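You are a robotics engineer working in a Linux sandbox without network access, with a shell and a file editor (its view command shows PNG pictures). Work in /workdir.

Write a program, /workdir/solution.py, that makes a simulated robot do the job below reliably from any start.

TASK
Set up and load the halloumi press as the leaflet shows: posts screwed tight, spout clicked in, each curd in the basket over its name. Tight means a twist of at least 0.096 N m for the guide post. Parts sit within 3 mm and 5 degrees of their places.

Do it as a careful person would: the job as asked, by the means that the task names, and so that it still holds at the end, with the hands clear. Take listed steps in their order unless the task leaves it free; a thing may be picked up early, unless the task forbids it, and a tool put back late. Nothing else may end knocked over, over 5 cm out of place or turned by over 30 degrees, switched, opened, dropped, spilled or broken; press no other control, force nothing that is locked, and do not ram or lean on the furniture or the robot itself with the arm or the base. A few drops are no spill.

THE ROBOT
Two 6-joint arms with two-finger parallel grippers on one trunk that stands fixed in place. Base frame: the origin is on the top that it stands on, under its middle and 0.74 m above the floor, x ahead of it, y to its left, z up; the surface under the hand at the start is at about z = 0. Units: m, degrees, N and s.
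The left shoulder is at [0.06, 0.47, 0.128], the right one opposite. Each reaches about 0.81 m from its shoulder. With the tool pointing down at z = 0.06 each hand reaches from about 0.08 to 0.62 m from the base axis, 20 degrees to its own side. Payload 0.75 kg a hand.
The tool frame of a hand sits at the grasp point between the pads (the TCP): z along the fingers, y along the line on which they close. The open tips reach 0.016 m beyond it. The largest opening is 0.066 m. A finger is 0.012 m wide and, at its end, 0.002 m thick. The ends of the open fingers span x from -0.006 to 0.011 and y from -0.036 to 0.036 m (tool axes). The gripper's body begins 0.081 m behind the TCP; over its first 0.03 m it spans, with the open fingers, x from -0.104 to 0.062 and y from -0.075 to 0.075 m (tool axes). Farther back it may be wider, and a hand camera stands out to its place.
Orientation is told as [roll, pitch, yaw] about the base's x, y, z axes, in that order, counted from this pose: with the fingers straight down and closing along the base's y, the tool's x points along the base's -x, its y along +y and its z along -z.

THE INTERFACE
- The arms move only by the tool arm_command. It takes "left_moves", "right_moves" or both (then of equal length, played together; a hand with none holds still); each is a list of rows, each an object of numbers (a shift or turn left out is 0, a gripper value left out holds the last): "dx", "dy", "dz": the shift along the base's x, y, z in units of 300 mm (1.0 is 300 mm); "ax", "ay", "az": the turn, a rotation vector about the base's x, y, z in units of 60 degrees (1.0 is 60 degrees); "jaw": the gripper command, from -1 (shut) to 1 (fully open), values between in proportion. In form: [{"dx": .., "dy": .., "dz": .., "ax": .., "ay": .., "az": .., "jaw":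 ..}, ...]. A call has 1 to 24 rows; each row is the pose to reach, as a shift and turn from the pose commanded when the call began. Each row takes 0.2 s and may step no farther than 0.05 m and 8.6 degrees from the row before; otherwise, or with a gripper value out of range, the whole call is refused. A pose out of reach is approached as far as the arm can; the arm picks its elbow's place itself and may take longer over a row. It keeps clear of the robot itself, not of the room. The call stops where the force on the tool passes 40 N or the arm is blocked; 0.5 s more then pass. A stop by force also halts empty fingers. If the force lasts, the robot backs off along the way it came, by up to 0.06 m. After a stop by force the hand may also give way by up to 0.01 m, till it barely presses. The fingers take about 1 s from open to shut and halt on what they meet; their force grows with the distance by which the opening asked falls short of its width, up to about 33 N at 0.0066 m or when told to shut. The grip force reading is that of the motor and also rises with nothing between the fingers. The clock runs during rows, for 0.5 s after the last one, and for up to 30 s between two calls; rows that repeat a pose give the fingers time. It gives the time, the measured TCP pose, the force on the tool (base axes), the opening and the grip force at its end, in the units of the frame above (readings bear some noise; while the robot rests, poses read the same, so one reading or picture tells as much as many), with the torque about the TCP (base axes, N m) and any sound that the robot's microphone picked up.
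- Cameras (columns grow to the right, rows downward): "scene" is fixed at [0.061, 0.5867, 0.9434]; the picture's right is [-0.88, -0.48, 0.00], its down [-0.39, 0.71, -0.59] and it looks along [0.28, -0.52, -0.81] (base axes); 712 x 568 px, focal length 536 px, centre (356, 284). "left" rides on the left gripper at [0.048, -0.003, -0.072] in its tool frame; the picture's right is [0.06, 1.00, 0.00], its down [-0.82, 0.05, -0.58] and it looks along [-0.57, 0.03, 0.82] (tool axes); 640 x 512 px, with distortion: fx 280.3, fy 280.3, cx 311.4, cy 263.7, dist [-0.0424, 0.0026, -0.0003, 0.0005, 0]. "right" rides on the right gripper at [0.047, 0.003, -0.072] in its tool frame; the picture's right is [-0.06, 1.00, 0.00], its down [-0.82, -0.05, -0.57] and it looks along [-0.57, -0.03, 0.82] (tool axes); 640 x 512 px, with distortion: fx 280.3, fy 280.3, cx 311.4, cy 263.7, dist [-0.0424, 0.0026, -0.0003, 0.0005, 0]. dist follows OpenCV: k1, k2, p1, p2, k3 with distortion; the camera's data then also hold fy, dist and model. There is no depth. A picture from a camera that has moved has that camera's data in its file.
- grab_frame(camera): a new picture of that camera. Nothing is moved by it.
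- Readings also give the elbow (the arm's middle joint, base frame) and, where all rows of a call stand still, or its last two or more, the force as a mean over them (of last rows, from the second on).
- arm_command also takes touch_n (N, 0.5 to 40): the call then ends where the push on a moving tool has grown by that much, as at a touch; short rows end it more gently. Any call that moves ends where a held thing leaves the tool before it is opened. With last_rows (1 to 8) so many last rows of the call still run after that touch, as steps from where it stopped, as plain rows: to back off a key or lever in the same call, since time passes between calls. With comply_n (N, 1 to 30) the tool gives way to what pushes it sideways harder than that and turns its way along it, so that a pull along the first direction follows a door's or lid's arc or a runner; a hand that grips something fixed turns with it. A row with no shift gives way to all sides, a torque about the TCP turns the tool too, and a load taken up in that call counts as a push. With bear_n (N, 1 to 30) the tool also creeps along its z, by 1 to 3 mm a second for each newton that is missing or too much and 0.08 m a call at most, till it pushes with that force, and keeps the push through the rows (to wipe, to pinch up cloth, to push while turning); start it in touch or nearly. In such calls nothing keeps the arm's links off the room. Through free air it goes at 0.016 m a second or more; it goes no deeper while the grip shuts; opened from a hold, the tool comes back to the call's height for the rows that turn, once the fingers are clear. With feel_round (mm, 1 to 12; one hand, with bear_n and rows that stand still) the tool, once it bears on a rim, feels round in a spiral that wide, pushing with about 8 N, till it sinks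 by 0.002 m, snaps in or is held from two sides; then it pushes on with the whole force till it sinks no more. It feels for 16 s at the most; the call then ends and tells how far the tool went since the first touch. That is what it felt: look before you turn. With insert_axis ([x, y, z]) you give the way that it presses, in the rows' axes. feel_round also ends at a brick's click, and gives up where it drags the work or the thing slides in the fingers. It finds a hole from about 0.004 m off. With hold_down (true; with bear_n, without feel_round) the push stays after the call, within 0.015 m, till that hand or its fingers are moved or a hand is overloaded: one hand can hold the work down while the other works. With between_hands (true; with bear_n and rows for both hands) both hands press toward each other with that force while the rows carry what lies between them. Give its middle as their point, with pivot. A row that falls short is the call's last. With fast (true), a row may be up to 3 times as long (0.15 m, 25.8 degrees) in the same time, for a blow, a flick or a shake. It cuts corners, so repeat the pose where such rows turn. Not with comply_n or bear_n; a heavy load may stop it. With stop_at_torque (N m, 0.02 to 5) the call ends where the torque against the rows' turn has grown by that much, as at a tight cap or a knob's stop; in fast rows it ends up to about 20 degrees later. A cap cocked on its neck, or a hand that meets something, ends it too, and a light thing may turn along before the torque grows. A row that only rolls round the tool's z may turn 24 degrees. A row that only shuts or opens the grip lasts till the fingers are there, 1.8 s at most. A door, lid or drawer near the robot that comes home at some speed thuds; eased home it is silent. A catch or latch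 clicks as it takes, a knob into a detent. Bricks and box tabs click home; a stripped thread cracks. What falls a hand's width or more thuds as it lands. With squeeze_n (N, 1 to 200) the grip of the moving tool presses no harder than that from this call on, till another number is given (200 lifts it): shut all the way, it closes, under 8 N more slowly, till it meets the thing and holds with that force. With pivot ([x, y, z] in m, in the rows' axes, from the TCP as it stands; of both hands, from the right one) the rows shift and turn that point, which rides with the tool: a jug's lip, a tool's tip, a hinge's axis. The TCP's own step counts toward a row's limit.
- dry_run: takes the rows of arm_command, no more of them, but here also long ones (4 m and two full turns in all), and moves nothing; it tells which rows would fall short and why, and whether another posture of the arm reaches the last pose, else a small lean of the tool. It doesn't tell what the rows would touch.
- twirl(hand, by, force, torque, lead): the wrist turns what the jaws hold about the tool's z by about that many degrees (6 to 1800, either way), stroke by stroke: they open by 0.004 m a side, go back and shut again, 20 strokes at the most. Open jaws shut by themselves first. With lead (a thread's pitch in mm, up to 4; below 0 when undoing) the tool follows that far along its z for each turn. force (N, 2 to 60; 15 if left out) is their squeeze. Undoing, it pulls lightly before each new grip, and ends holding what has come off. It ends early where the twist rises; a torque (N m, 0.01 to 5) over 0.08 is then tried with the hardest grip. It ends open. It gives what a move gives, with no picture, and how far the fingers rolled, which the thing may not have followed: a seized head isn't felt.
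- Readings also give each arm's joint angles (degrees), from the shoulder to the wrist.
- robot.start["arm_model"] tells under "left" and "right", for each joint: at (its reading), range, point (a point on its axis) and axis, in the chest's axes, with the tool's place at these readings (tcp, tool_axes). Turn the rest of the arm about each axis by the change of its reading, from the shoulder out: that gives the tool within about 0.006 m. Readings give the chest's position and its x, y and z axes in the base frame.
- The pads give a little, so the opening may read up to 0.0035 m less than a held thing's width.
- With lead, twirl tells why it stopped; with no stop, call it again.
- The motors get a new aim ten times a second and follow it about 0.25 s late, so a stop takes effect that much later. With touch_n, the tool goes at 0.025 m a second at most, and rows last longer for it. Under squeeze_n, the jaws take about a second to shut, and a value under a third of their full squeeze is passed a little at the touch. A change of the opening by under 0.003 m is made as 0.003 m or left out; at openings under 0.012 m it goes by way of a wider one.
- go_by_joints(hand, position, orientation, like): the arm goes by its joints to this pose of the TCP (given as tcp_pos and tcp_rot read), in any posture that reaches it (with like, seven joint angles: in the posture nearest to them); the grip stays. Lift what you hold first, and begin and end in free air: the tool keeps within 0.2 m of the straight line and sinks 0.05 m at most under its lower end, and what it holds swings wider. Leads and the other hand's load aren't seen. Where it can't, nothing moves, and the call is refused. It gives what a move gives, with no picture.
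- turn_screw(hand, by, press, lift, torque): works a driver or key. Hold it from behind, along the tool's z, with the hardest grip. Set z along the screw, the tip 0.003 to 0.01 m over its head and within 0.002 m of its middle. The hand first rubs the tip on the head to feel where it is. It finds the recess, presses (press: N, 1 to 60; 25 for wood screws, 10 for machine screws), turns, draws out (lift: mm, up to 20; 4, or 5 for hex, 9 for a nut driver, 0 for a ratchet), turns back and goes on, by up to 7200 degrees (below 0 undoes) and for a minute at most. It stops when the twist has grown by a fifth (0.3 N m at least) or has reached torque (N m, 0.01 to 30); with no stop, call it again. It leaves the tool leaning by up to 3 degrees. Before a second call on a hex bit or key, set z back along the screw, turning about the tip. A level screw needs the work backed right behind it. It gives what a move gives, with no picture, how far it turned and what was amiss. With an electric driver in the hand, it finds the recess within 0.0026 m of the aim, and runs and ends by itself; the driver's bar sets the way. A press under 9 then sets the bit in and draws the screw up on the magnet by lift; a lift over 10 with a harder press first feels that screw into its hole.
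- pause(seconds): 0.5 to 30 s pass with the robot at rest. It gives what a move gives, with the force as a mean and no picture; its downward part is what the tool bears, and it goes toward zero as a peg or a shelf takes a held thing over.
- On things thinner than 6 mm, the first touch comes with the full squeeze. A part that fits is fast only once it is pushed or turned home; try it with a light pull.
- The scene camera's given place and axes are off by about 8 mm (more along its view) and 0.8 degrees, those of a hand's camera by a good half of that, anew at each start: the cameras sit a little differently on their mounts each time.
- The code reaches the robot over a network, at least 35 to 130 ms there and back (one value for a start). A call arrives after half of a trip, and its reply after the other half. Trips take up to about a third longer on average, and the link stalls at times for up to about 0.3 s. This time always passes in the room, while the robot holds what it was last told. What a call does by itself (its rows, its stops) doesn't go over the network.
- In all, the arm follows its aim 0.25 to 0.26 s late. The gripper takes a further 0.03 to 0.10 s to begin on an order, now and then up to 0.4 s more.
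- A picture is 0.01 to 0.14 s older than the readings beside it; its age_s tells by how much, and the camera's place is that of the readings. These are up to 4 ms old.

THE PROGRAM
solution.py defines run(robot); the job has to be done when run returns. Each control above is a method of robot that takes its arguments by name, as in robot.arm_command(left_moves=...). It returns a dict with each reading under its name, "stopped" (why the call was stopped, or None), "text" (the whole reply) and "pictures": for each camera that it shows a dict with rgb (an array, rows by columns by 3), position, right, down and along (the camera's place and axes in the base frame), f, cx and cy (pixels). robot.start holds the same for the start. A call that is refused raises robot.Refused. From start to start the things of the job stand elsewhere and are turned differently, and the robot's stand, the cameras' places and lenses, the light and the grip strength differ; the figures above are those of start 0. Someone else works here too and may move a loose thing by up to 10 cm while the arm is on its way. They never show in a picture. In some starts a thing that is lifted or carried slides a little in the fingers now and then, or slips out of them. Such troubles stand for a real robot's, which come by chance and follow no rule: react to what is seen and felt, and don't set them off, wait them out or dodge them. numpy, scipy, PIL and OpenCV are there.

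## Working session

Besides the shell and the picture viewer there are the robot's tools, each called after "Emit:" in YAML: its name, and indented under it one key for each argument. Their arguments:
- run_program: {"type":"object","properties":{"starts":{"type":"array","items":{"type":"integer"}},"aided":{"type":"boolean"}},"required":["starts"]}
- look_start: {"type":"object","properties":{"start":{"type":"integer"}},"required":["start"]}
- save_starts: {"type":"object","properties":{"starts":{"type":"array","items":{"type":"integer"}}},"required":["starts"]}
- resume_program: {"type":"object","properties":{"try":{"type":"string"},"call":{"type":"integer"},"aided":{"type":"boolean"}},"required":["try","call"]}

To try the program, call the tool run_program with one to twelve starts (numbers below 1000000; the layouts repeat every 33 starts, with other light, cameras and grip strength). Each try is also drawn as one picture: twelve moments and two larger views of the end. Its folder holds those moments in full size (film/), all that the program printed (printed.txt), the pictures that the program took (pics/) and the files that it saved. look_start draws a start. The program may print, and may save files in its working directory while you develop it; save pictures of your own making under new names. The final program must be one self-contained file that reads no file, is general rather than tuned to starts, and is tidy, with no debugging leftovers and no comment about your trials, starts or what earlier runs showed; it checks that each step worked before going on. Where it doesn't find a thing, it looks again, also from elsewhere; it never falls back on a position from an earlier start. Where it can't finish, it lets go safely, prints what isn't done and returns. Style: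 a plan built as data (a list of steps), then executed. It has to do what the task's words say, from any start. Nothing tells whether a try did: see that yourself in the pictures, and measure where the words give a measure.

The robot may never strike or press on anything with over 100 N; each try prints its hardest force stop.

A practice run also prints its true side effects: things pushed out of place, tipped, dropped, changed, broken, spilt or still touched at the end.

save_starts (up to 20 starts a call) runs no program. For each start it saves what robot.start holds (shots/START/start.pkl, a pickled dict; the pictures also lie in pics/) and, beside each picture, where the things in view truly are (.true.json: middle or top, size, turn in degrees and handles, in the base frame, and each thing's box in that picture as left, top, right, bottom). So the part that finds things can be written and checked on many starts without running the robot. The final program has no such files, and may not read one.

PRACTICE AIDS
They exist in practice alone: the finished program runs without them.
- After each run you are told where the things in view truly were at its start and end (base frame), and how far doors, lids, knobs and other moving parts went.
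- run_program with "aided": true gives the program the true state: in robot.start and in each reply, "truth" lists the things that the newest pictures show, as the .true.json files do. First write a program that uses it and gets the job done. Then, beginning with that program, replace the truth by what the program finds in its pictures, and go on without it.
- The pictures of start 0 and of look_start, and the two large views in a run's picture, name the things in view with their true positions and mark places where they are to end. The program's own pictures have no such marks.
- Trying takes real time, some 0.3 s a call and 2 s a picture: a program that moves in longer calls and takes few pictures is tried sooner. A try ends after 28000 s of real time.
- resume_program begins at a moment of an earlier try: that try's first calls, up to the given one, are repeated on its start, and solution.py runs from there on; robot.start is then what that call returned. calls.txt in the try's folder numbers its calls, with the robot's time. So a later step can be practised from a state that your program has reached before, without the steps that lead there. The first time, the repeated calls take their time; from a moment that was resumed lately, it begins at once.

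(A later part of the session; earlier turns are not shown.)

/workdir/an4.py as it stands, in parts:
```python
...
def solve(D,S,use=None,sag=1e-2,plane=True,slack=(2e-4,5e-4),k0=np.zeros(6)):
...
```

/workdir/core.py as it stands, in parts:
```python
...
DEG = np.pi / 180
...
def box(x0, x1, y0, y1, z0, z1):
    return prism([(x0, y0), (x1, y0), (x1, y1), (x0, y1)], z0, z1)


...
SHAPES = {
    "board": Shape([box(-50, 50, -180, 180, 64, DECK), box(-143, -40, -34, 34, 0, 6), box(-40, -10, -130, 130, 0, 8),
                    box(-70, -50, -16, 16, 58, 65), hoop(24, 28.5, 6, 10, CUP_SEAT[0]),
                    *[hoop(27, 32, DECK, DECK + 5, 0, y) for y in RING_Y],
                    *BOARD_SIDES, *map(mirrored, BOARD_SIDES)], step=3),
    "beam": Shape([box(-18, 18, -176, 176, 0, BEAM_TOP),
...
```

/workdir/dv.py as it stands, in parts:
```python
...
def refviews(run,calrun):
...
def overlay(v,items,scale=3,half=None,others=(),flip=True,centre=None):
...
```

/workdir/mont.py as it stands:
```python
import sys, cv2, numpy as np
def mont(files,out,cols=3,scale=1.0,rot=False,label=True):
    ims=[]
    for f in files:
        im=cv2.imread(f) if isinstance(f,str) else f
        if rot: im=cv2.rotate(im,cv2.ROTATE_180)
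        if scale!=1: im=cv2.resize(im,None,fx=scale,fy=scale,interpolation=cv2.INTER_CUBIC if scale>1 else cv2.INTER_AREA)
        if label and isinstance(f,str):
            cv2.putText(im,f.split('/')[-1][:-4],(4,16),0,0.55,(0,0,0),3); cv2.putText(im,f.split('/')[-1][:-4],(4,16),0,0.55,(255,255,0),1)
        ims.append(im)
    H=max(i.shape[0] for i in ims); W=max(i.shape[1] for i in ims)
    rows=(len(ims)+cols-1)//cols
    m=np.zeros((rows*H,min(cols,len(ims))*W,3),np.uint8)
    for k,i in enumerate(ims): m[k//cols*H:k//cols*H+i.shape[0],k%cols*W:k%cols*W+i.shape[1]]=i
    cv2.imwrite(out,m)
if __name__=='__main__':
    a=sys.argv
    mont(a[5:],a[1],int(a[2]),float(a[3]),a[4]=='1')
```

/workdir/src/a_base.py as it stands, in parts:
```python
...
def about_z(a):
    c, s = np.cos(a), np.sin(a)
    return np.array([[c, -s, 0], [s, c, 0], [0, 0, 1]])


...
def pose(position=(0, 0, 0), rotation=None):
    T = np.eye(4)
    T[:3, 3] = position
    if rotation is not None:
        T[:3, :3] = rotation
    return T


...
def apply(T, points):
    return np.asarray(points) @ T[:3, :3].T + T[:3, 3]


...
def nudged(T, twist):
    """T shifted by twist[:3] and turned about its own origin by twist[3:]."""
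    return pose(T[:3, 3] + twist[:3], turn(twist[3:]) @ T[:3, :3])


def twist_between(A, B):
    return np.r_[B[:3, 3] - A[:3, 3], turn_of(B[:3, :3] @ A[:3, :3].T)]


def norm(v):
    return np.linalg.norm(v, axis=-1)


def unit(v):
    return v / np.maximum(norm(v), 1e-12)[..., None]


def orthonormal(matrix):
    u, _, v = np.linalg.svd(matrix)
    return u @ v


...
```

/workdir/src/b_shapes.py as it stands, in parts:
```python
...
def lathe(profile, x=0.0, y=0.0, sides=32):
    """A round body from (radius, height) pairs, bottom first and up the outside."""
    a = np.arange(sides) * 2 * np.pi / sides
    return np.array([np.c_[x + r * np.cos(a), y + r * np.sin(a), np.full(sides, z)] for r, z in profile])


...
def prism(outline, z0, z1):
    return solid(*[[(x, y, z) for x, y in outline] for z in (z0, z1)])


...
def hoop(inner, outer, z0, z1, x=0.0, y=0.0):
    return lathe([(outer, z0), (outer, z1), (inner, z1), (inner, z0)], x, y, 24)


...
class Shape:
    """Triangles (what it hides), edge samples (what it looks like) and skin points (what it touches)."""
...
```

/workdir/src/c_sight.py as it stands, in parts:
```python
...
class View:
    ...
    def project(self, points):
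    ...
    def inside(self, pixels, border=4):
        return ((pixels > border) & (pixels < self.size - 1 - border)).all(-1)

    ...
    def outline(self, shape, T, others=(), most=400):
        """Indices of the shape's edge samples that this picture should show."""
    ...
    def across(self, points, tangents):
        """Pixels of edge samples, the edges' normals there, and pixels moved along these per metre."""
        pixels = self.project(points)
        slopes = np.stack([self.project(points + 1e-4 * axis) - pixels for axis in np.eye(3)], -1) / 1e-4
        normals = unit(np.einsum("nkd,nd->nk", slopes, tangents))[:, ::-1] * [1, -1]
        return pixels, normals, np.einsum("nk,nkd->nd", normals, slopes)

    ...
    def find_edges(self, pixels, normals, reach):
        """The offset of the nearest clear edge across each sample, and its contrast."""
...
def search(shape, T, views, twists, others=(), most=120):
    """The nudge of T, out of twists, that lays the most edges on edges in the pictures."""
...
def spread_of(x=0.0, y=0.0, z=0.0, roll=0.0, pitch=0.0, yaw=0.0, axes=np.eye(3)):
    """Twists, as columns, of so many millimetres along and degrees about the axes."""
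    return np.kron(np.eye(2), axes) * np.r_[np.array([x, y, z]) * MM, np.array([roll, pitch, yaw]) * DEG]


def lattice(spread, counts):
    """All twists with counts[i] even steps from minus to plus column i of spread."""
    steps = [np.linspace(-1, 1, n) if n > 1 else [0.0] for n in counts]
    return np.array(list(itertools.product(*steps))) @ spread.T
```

View /workdir/v/a.png

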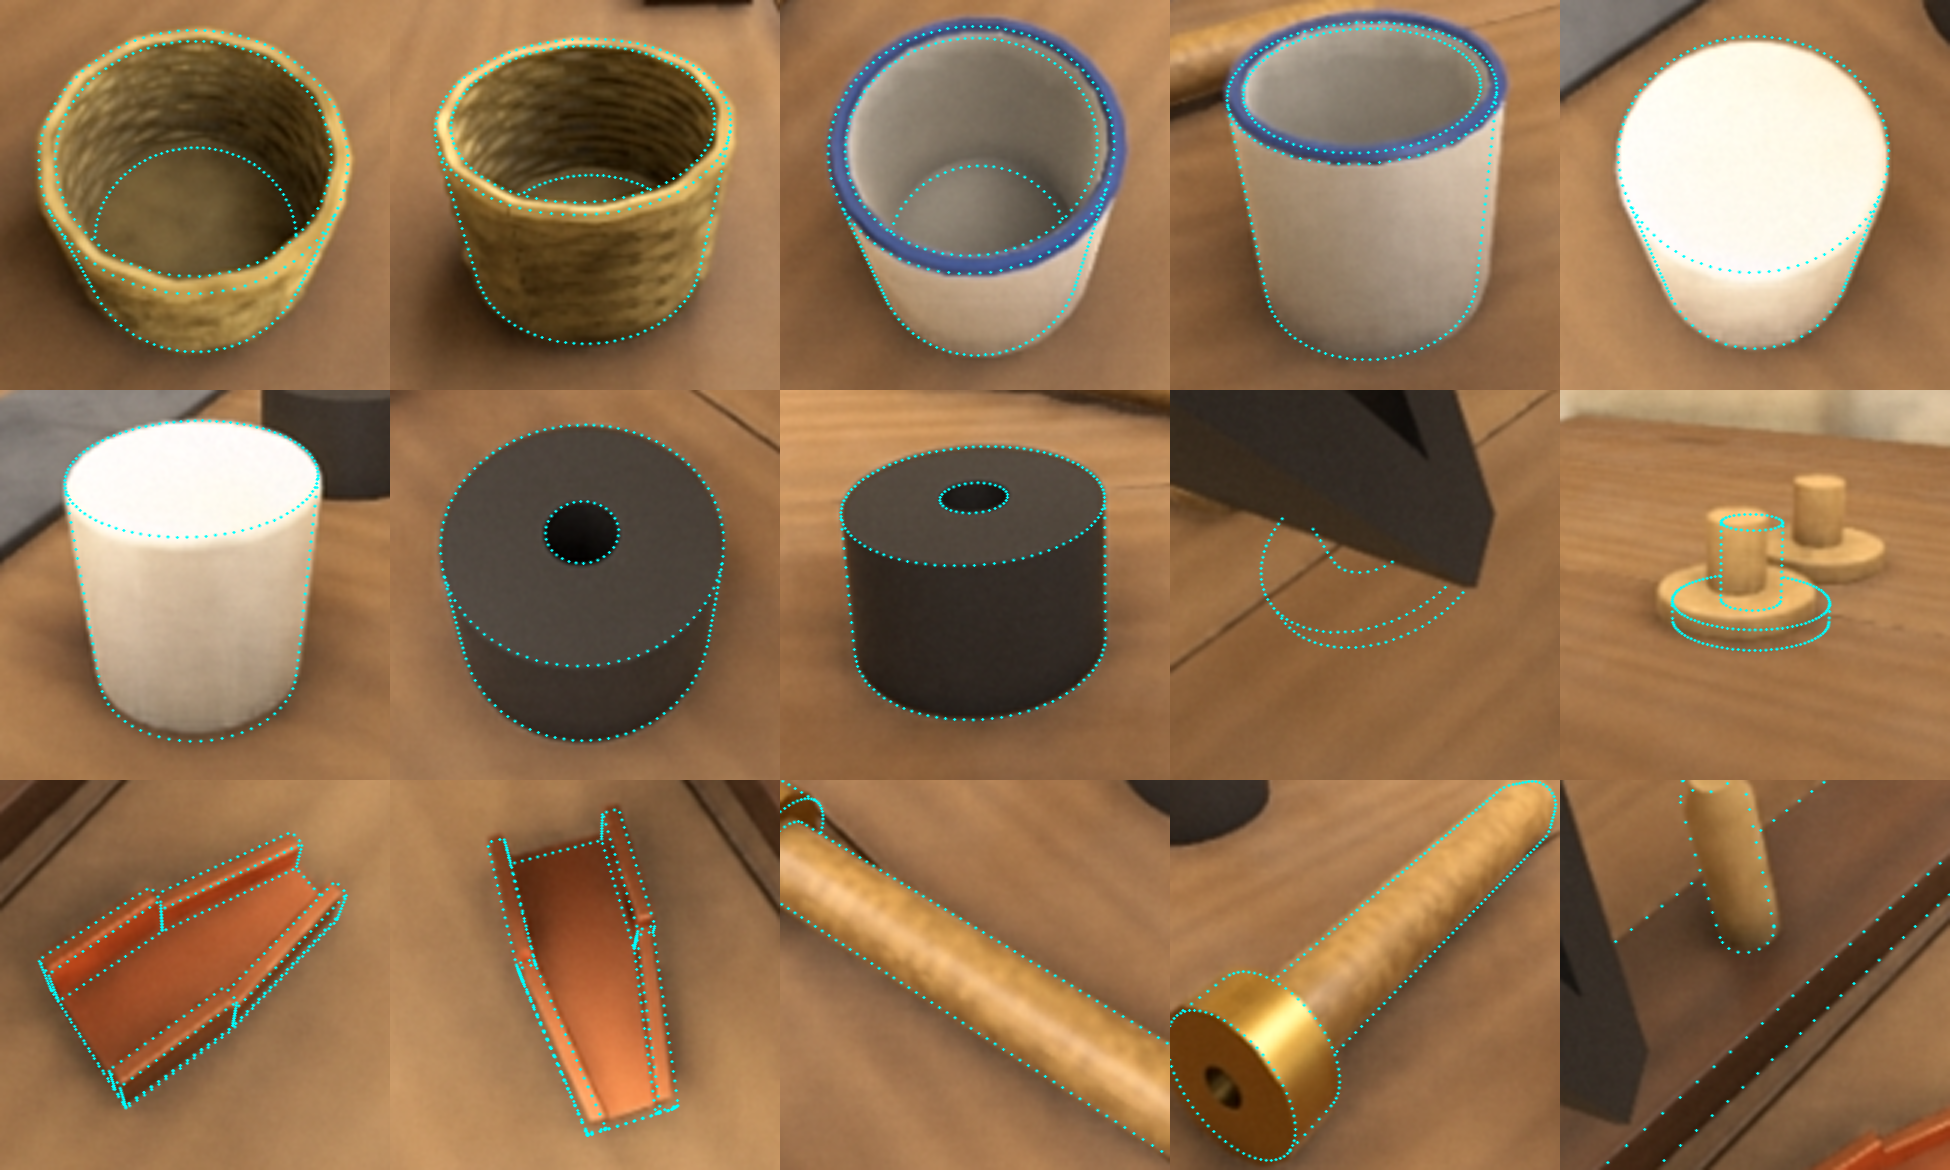

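```bash
cd /workdir; cat > dims.py <<'EOF'
from dv import *
def fitdims(make,p0,insts,iters=(4,3,3,2,2,2,2,2),sig=3.0):
    """insts: list of [T, views, spread]"""
    names=list(p0); p=np.array([p0[k] for k in names],float); pp=p.copy(); T0=[i[0].copy() for i in insts]
    mk=lambda p: Shape(make(types.SimpleNamespace(**dict(zip(names,p)))),step=2.01371,grain=30)
    for reach in iters:
        s=mk(p); D=np.stack([(mk(p+1e-4*e).points-s.points)/1e-4 for e in np.eye(len(p))],-1)
        n=len(p)+6*len(insts); R=[];O=[];C=[]; K=np.zeros((n,n)); K[:len(p),:len(p)]=np.eye(len(p))/sig**2; err=np.zeros(n); err[:len(p)]=pp-p
        for k,(T,vs,sp) in enumerate(insts):
            a=len(p)+6*k; K[a:a+6,a:a+6]=np.linalg.inv(sp@sp.T+1e-12*np.eye(6)); err[a:a+6]=twist_between(T,T0[k])
            for v in vs:
                i=v.outline(s,T,most=1500)
                if len(i)<10: continue
                P=apply(T,s.points[i]); px,nr,sl=v.across(P,s.tangents[i]@T[:3,:3].T); o,c=v.find_edges(px,nr,reach)
                r=np.zeros((len(i),n)); r[:,:len(p)]=np.einsum('nd,ndk->nk',sl@T[:3,:3],D[i]); r[:,a:a+6]=np.c_[sl,np.cross(P-T[:3,3],sl)]
                R.append(r);O.append(o);C.append(c)
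        R,O,C=map(np.concatenate,(R,O,C)); st=np.zeros(n)
        for _ in range(5):
            m=O-R@st; w=C**2/(1+(m/(0.3*reach))**2)**2; st=np.linalg.solve((R.T*w)@R+K,(R.T*w)@O+K@err)
        p+=st[:len(p)]
        for k,i in enumerate(insts): i[0]=nudged(i[0],st[len(p)+6*k:][:6])
    print({k:round(float(x),2) for k,x in zip(names,p)},'found',np.mean((abs(m)<1)&(C>.3)).round(2),[(i[0][:3,3]*1e3).round(1).tolist() for i in insts])
    return mk(p),dict(zip(names,p))
def near(V,X,d=0.3): return [v for v in V if norm(v.eye-X)<d and v.inside(v.project(np.array(X)),20)]
EOF
cat > m4.py <<'EOF'
from dims import *
V6=refviews('runs/006_start0','runs/005_start0'); V5=refviews('runs/005_start0','runs/005_start0'); V=V6[10:]+V5
Z=0.0012; flat=spread_of(10,10,.01,.01,.01,.01); ims=[]
def inst(x,y,d=0.3,V=V): return [pose((x,y,Z)),near(V,(x,y,0.02),d),flat]
def show(s,I,ks=(1,2)):
    vs=sorted(I[1],key=lambda v:norm(v.eye-I[0][:3,3]))
    for k in ks: ims.append(overlay(vs[k],[(s,I[0])],3,65))
I=[inst(.287,.2645),inst(.4365,.202),inst(.1715,.239)]
s,_=fitdims(lambda p:[lathe([(0,0),(p.r0,0),(p.r1,p.h),(p.r2,p.h),(p.r3,3),(0,3)])],dict(r0=24.5,r1=28.5,h=36,r2=25.5,r3=22),I); show(s,I[0])
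I=[inst(.2875,-.5286)]
s,_=fitdims(lambda p:[lathe([(0,0),(p.r0,0),(p.r1,p.h),(p.r2,p.h),(p.r3,3),(0,3)])],dict(r0=23,r1=26.5,h=45,r2=23,r3=20),I); show(s,I[0])
I=[inst(.278,-.384),inst(.4685,-.403,V=V6[10:32])]
s,_=fitdims(lambda p:[lathe([(0,0),(p.r0,0),(p.r1,p.h),(0,p.h)])],dict(r0=20,r1=24,h=43),I[:1]); show(s,I[0])
I=[inst(.4665,-.502)]
s,_=fitdims(lambda p:[lathe([(p.r0,0),(p.r1,0),(p.r1,p.h),(p.r0,p.h),(p.r0,0)])],dict(r0=6.5,r1=25,h=30),I)
I=[inst(.4395,.327,.4,V5),inst(.5535,.263,.4,V5+V6[10:]),inst(.5185,.361,.4,V6[22:31])]
s,_=fitdims(lambda p:[lathe([(0,0),(p.r0,0),(p.r0,p.h0),(p.r1,p.h0),(p.r1,p.h),(0,p.h)])],dict(r0=23.5,h0=6,r1=9,h=30),I); show(s,I[0],(0,));show(s,I[2],(0,))
d=unit(np.array([0.02,-0.12,-0.007]));Rp=orthonormal(np.c_[np.cross([0,0,1],d),np.cross(d,np.cross([0,0,1],d)),d])
vs=near(V6[10:],(.365,-.5,.01)); T=search(SHAPES['post'],pose((.3532,-.4474,.016),Rp),vs,lattice(spread_of(3,3,yaw=4),(7,7,1,1,1,17)))
I=[[T,vs,spread_of(10,10,3,3,3,5)]]
s,_=fitdims(lambda p:[lathe([(0,0),(p.r0,0),(p.r0,p.h0),(p.r1,p.h0),(p.r1,p.h1),(p.r2,p.h),(0,p.h)]),lathe([(p.rh,0),(p.rh,.01)])],dict(r0=15,h0=12,r1=9,h1=115,r2=6,h=125,rh=4),I); print('post axis',I[0][0][:3,2]*100,np.degrees(np.arcsin(I[0][0][2,2])))
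ims.append(overlay(V6[32],[(s,I[0][0])],3,65,centre=V6[32].project(apply(I[0][0],[0,0,.115]))));ims.append(overlay(V6[33],[(s,I[0][0])],3,65,centre=V6[33].project(apply(I[0][0],[0,0,.01]))))
I=[[pose((.193,.088,Z),about_z(-105.7*DEG)),near(V,(.19,.07,0),.25),spread_of(10,10,.01,.01,.01,5)]]
def sp(p):
    W=[box(0,p.a,p.wi,p.w,p.f,p.h),prism([(p.a,p.wi),(p.l,p.ti),(p.l,p.t),(p.a,p.w)],p.f,p.h2)]
    return [prism([(0,-p.w),(p.a,-p.w),(p.l,-p.t),(p.l,p.t),(p.a,p.w),(0,p.w)],0,p.f),*W,*map(mirrored,W)]
s,_=fitdims(sp,dict(a=22,wi=9,w=12,f=3,h=15,l=50,ti=4.5,t=7.5,h2=11),I); show(s,I[0],(0,3))
I=[[pose((.244,-.019,Z),about_z(-1.9*DEG)),near(V,(.244,.05,0),.3),spread_of(10,10,.01,.01,.01,5)]]
s,_=fitdims(lambda p:[box(-p.w,p.w,-p.l,p.l,0,p.h),*[lathe([(p.r,p.h),(p.r,p.h-.5)],0,y,24) for y in(-p.y,p.y)],*[lathe([(p.rp,p.h),(p.rp,p.h1),(p.rt,p.h2),(0,p.h2)],0,y,16) for y in(-p.yp,p.yp)]],dict(w=18,l=176,h=15,r=10.5,y=156,rp=5.5,h1=50,rt=4,h2=55,yp=66),I)
ims.append(overlay(V6[26],[(s,I[0][0])],3,65,centre=V6[26].project(apply(I[0][0],[0,.15,.01]))));ims.append(overlay(V6[17],[(s,I[0][0])],3,65,centre=V6[17].project(apply(I[0][0],[0,.066,.035]))))
mont(ims,'v/a.png',5)
I=[[pose((.4254,-.0463,Z),about_z(.33*DEG)),near(V,(.4,-.047,0.08),.3)[::2]+V6[43:]+V6[28:31],spread_of(10,10,.01,.01,.01,5)]]
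def bd(p):
    S=[box(-p.lx,p.lx,p.l0,p.l1,0,p.lz),box(p.cx,-p.w,p.cwi,p.cw,p.cf,p.ct),lathe([(p.sr,p.d),(p.sr,p.st),(0,p.st)],0,p.sy,16)]
    return [box(-p.w,p.w,-p.l,p.l,p.lz,p.d),box(p.tx,p.bx,-p.tw,p.tw,0,p.tz),box(p.bx,p.bx1,-p.l0,p.l0,0,p.bz),box(p.cx,-p.w,-p.cw,p.cw,p.cb,p.cf),hoop(p.ci,p.co,p.tz,p.cz,p.cc),*[hoop(p.ri,p.ro,p.d,p.rz,0,y*p.ry) for y in(-1.5,-.5,.5,1.5)],*S,*map(mirrored,S)]
s,_=fitdims(bd,dict(lx=55,l0=130,l1=160,lz=64,cx=-70,w=50,cwi=13,cw=16,cf=65,ct=70,sr=4,d=86,st=96,sy=156,l=180,tx=-143,bx=-40,tw=34,tz=6,bx1=-10,bz=8,cb=58,ci=24,co=28.5,cz=10,cc=-108,ri=27,ro=32,rz=91,ry=66),I)
mont([overlay(V6[k],[(s,I[0][0])],2,150,centre=np.array([311,200])) for k in(28,30,44,45,47,49)],'v/b.png',3)
EOF
python3 m4.py
```

```text
{'r0': 24.82, 'r1': 29.25, 'h': 35.78, 'r2': 25.6, 'r3': 23.74} found 0.77 [[286.7, 264.5, 1.2], [437.1, 202.6, 1.2], [171.7, 240.0, 1.2]]
{'r0': 22.79, 'r1': 26.28, 'h': 46.27, 'r2': 23.01, 'r3': 20.57} found 0.77 [[286.5, -528.6, 1.2]]
{'r0': 20.51, 'r1': 24.4, 'h': 41.54} found 0.84 [[277.4, -384.1, 1.2]]
{'r0': 6.36, 'r1': 24.83, 'h': 30.25} found 0.95 [[466.4, -501.9, 1.2]]
{'r0': 23.52, 'h0': 7.73, 'r1': 8.82, 'h': 30.31} found 0.74 [[440.0, 327.0, 1.2], [553.9, 263.3, 1.2], [520.6, 361.7, 1.2]]
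{'r0': 15.49, 'h0': 12.35, 'r1': 9.19, 'h1': 114.81, 'r2': 6.1, 'h': 125.4, 'rh': 3.78} found 0.8 [[352.2, -446.0, 18.1]]
post axis [ 25.38 -96.49  -6.72] -3.8528329339876883
{'a': 21.37, 'wi': 9.21, 'w': 11.75, 'f': 1.76, 'h': 16.02, 'l': 49.02, 'ti': 4.51, 't': 6.63, 'h2': 9.83} found 0.72 [[192.9, 87.9, 1.2]]
{'w': 17.86, 'l': 175.69, 'h': 16.03, 'r': 9.95, 'y': 156.99, 'rp': 6.1, 'h1': 49.93, 'rt': 3.71, 'h2': 55.39, 'yp': 65.98} found 0.84 [[243.8, -19.7, 1.2]]
{'lx': 57.98, 'l0': 130.18, 'l1': 159.28, 'lz': 60.81, 'cx': -69.84, 'w': 49.03, 'cwi': 13.31, 'cw': 16.43, 'cf': 65.3, 'ct': 70.43, 'sr': 3.66, 'd': 85.7, 'st': 95.08, 'sy': 157.18, 'l': 179.52, 'tx': -142.22, 'bx': -39.41, 'tw': 33.91, 'tz': 7.34, 'bx1': -8.23, 'bz': 6.47, 'cb': 58.62, 'ci': 24.73, 'co': 27.01, 'cz': 7.8, 'cc': -105.2, 'ri': 27.05, 'ro': 31.67, 'rz': 90.37, 'ry': 65.97} found 0.74 [[425.6, -46.3, 1.2]]
```

View /workdir/v/b.png

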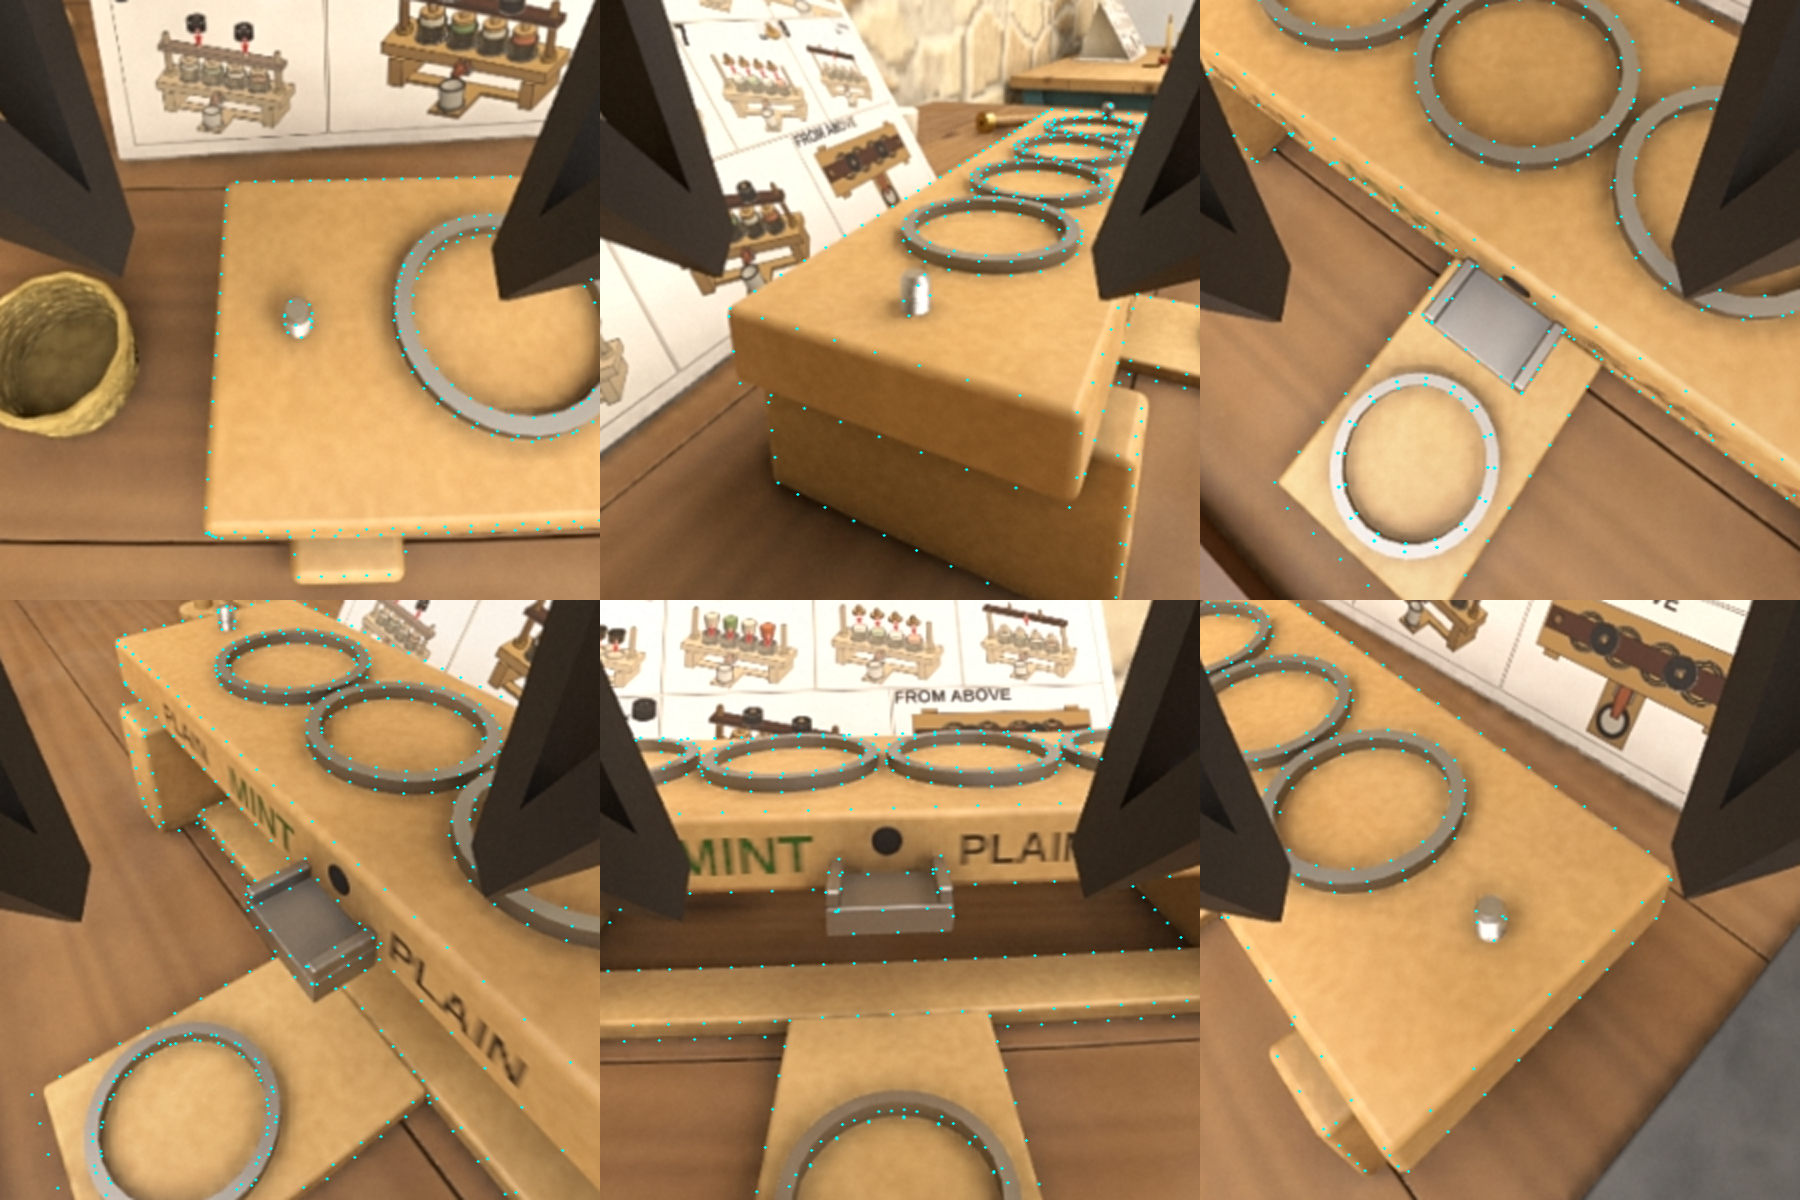

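View /workdir/v/a.png

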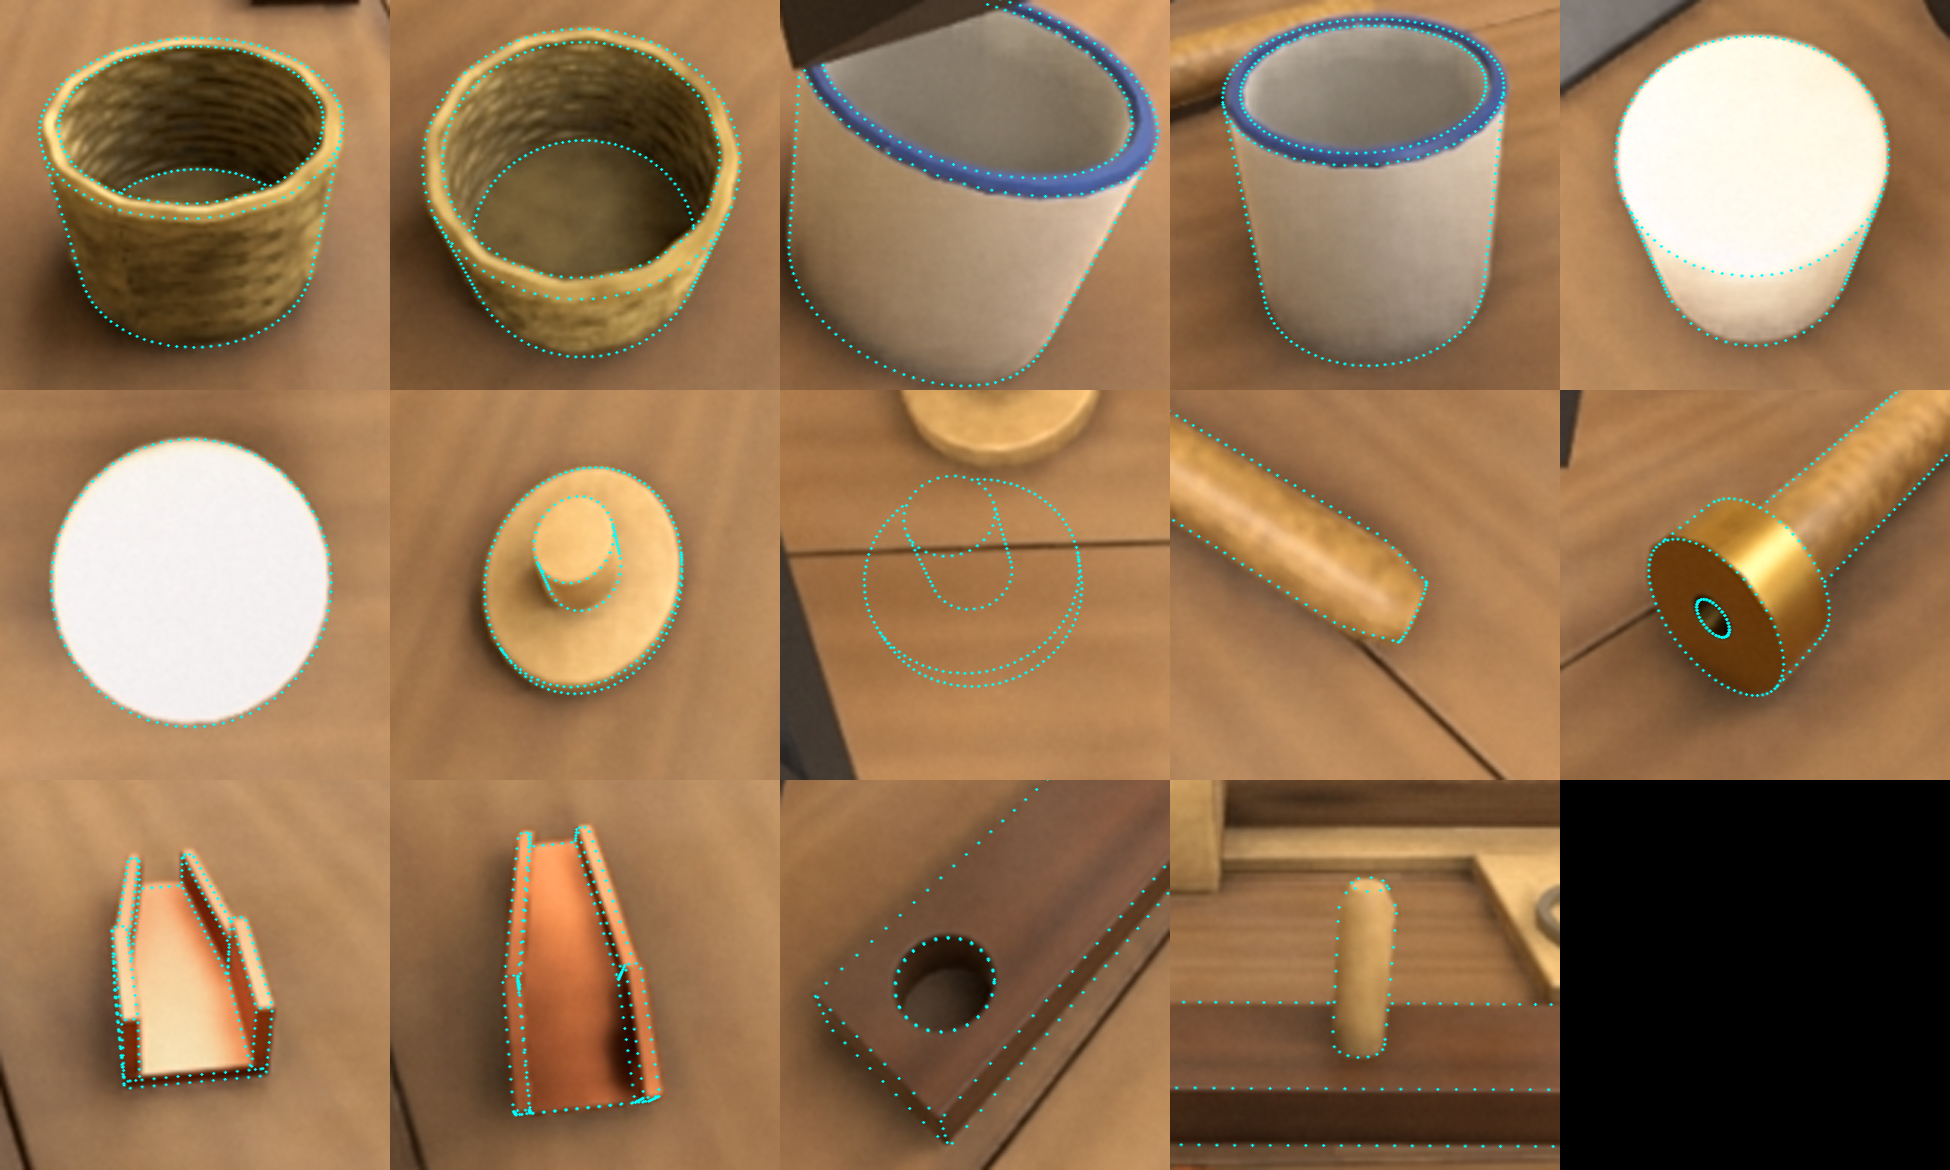

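```bash
cd /workdir; ls; wc -l src/*.py *.py
```

```text
__pycache__
an1.py
an2.py
an3.py
an4.py
an5.py
build.py
core.py
devlib.py
dims.py
dv.py
geo.py
kin.py
m1.py
m2.py
m3.py
m4.py
mont.py
pics
runs
sfm.py
shots
solution.py
src
start0
v
  143 src/a_base.py
  117 src/b_shapes.py
  194 src/c_sight.py
   24 an1.py
   26 an2.py
   32 an3.py
   59 an4.py
   10 an5.py
    4 build.py
  452 core.py
   35 devlib.py
   24 dims.py
   29 dv.py
   32 geo.py
   57 kin.py
   34 m1.py
   23 m2.py
   13 m3.py
   37 m4.py
   18 mont.py
   73 sfm.py
   44 solution.py
 1480 total
```

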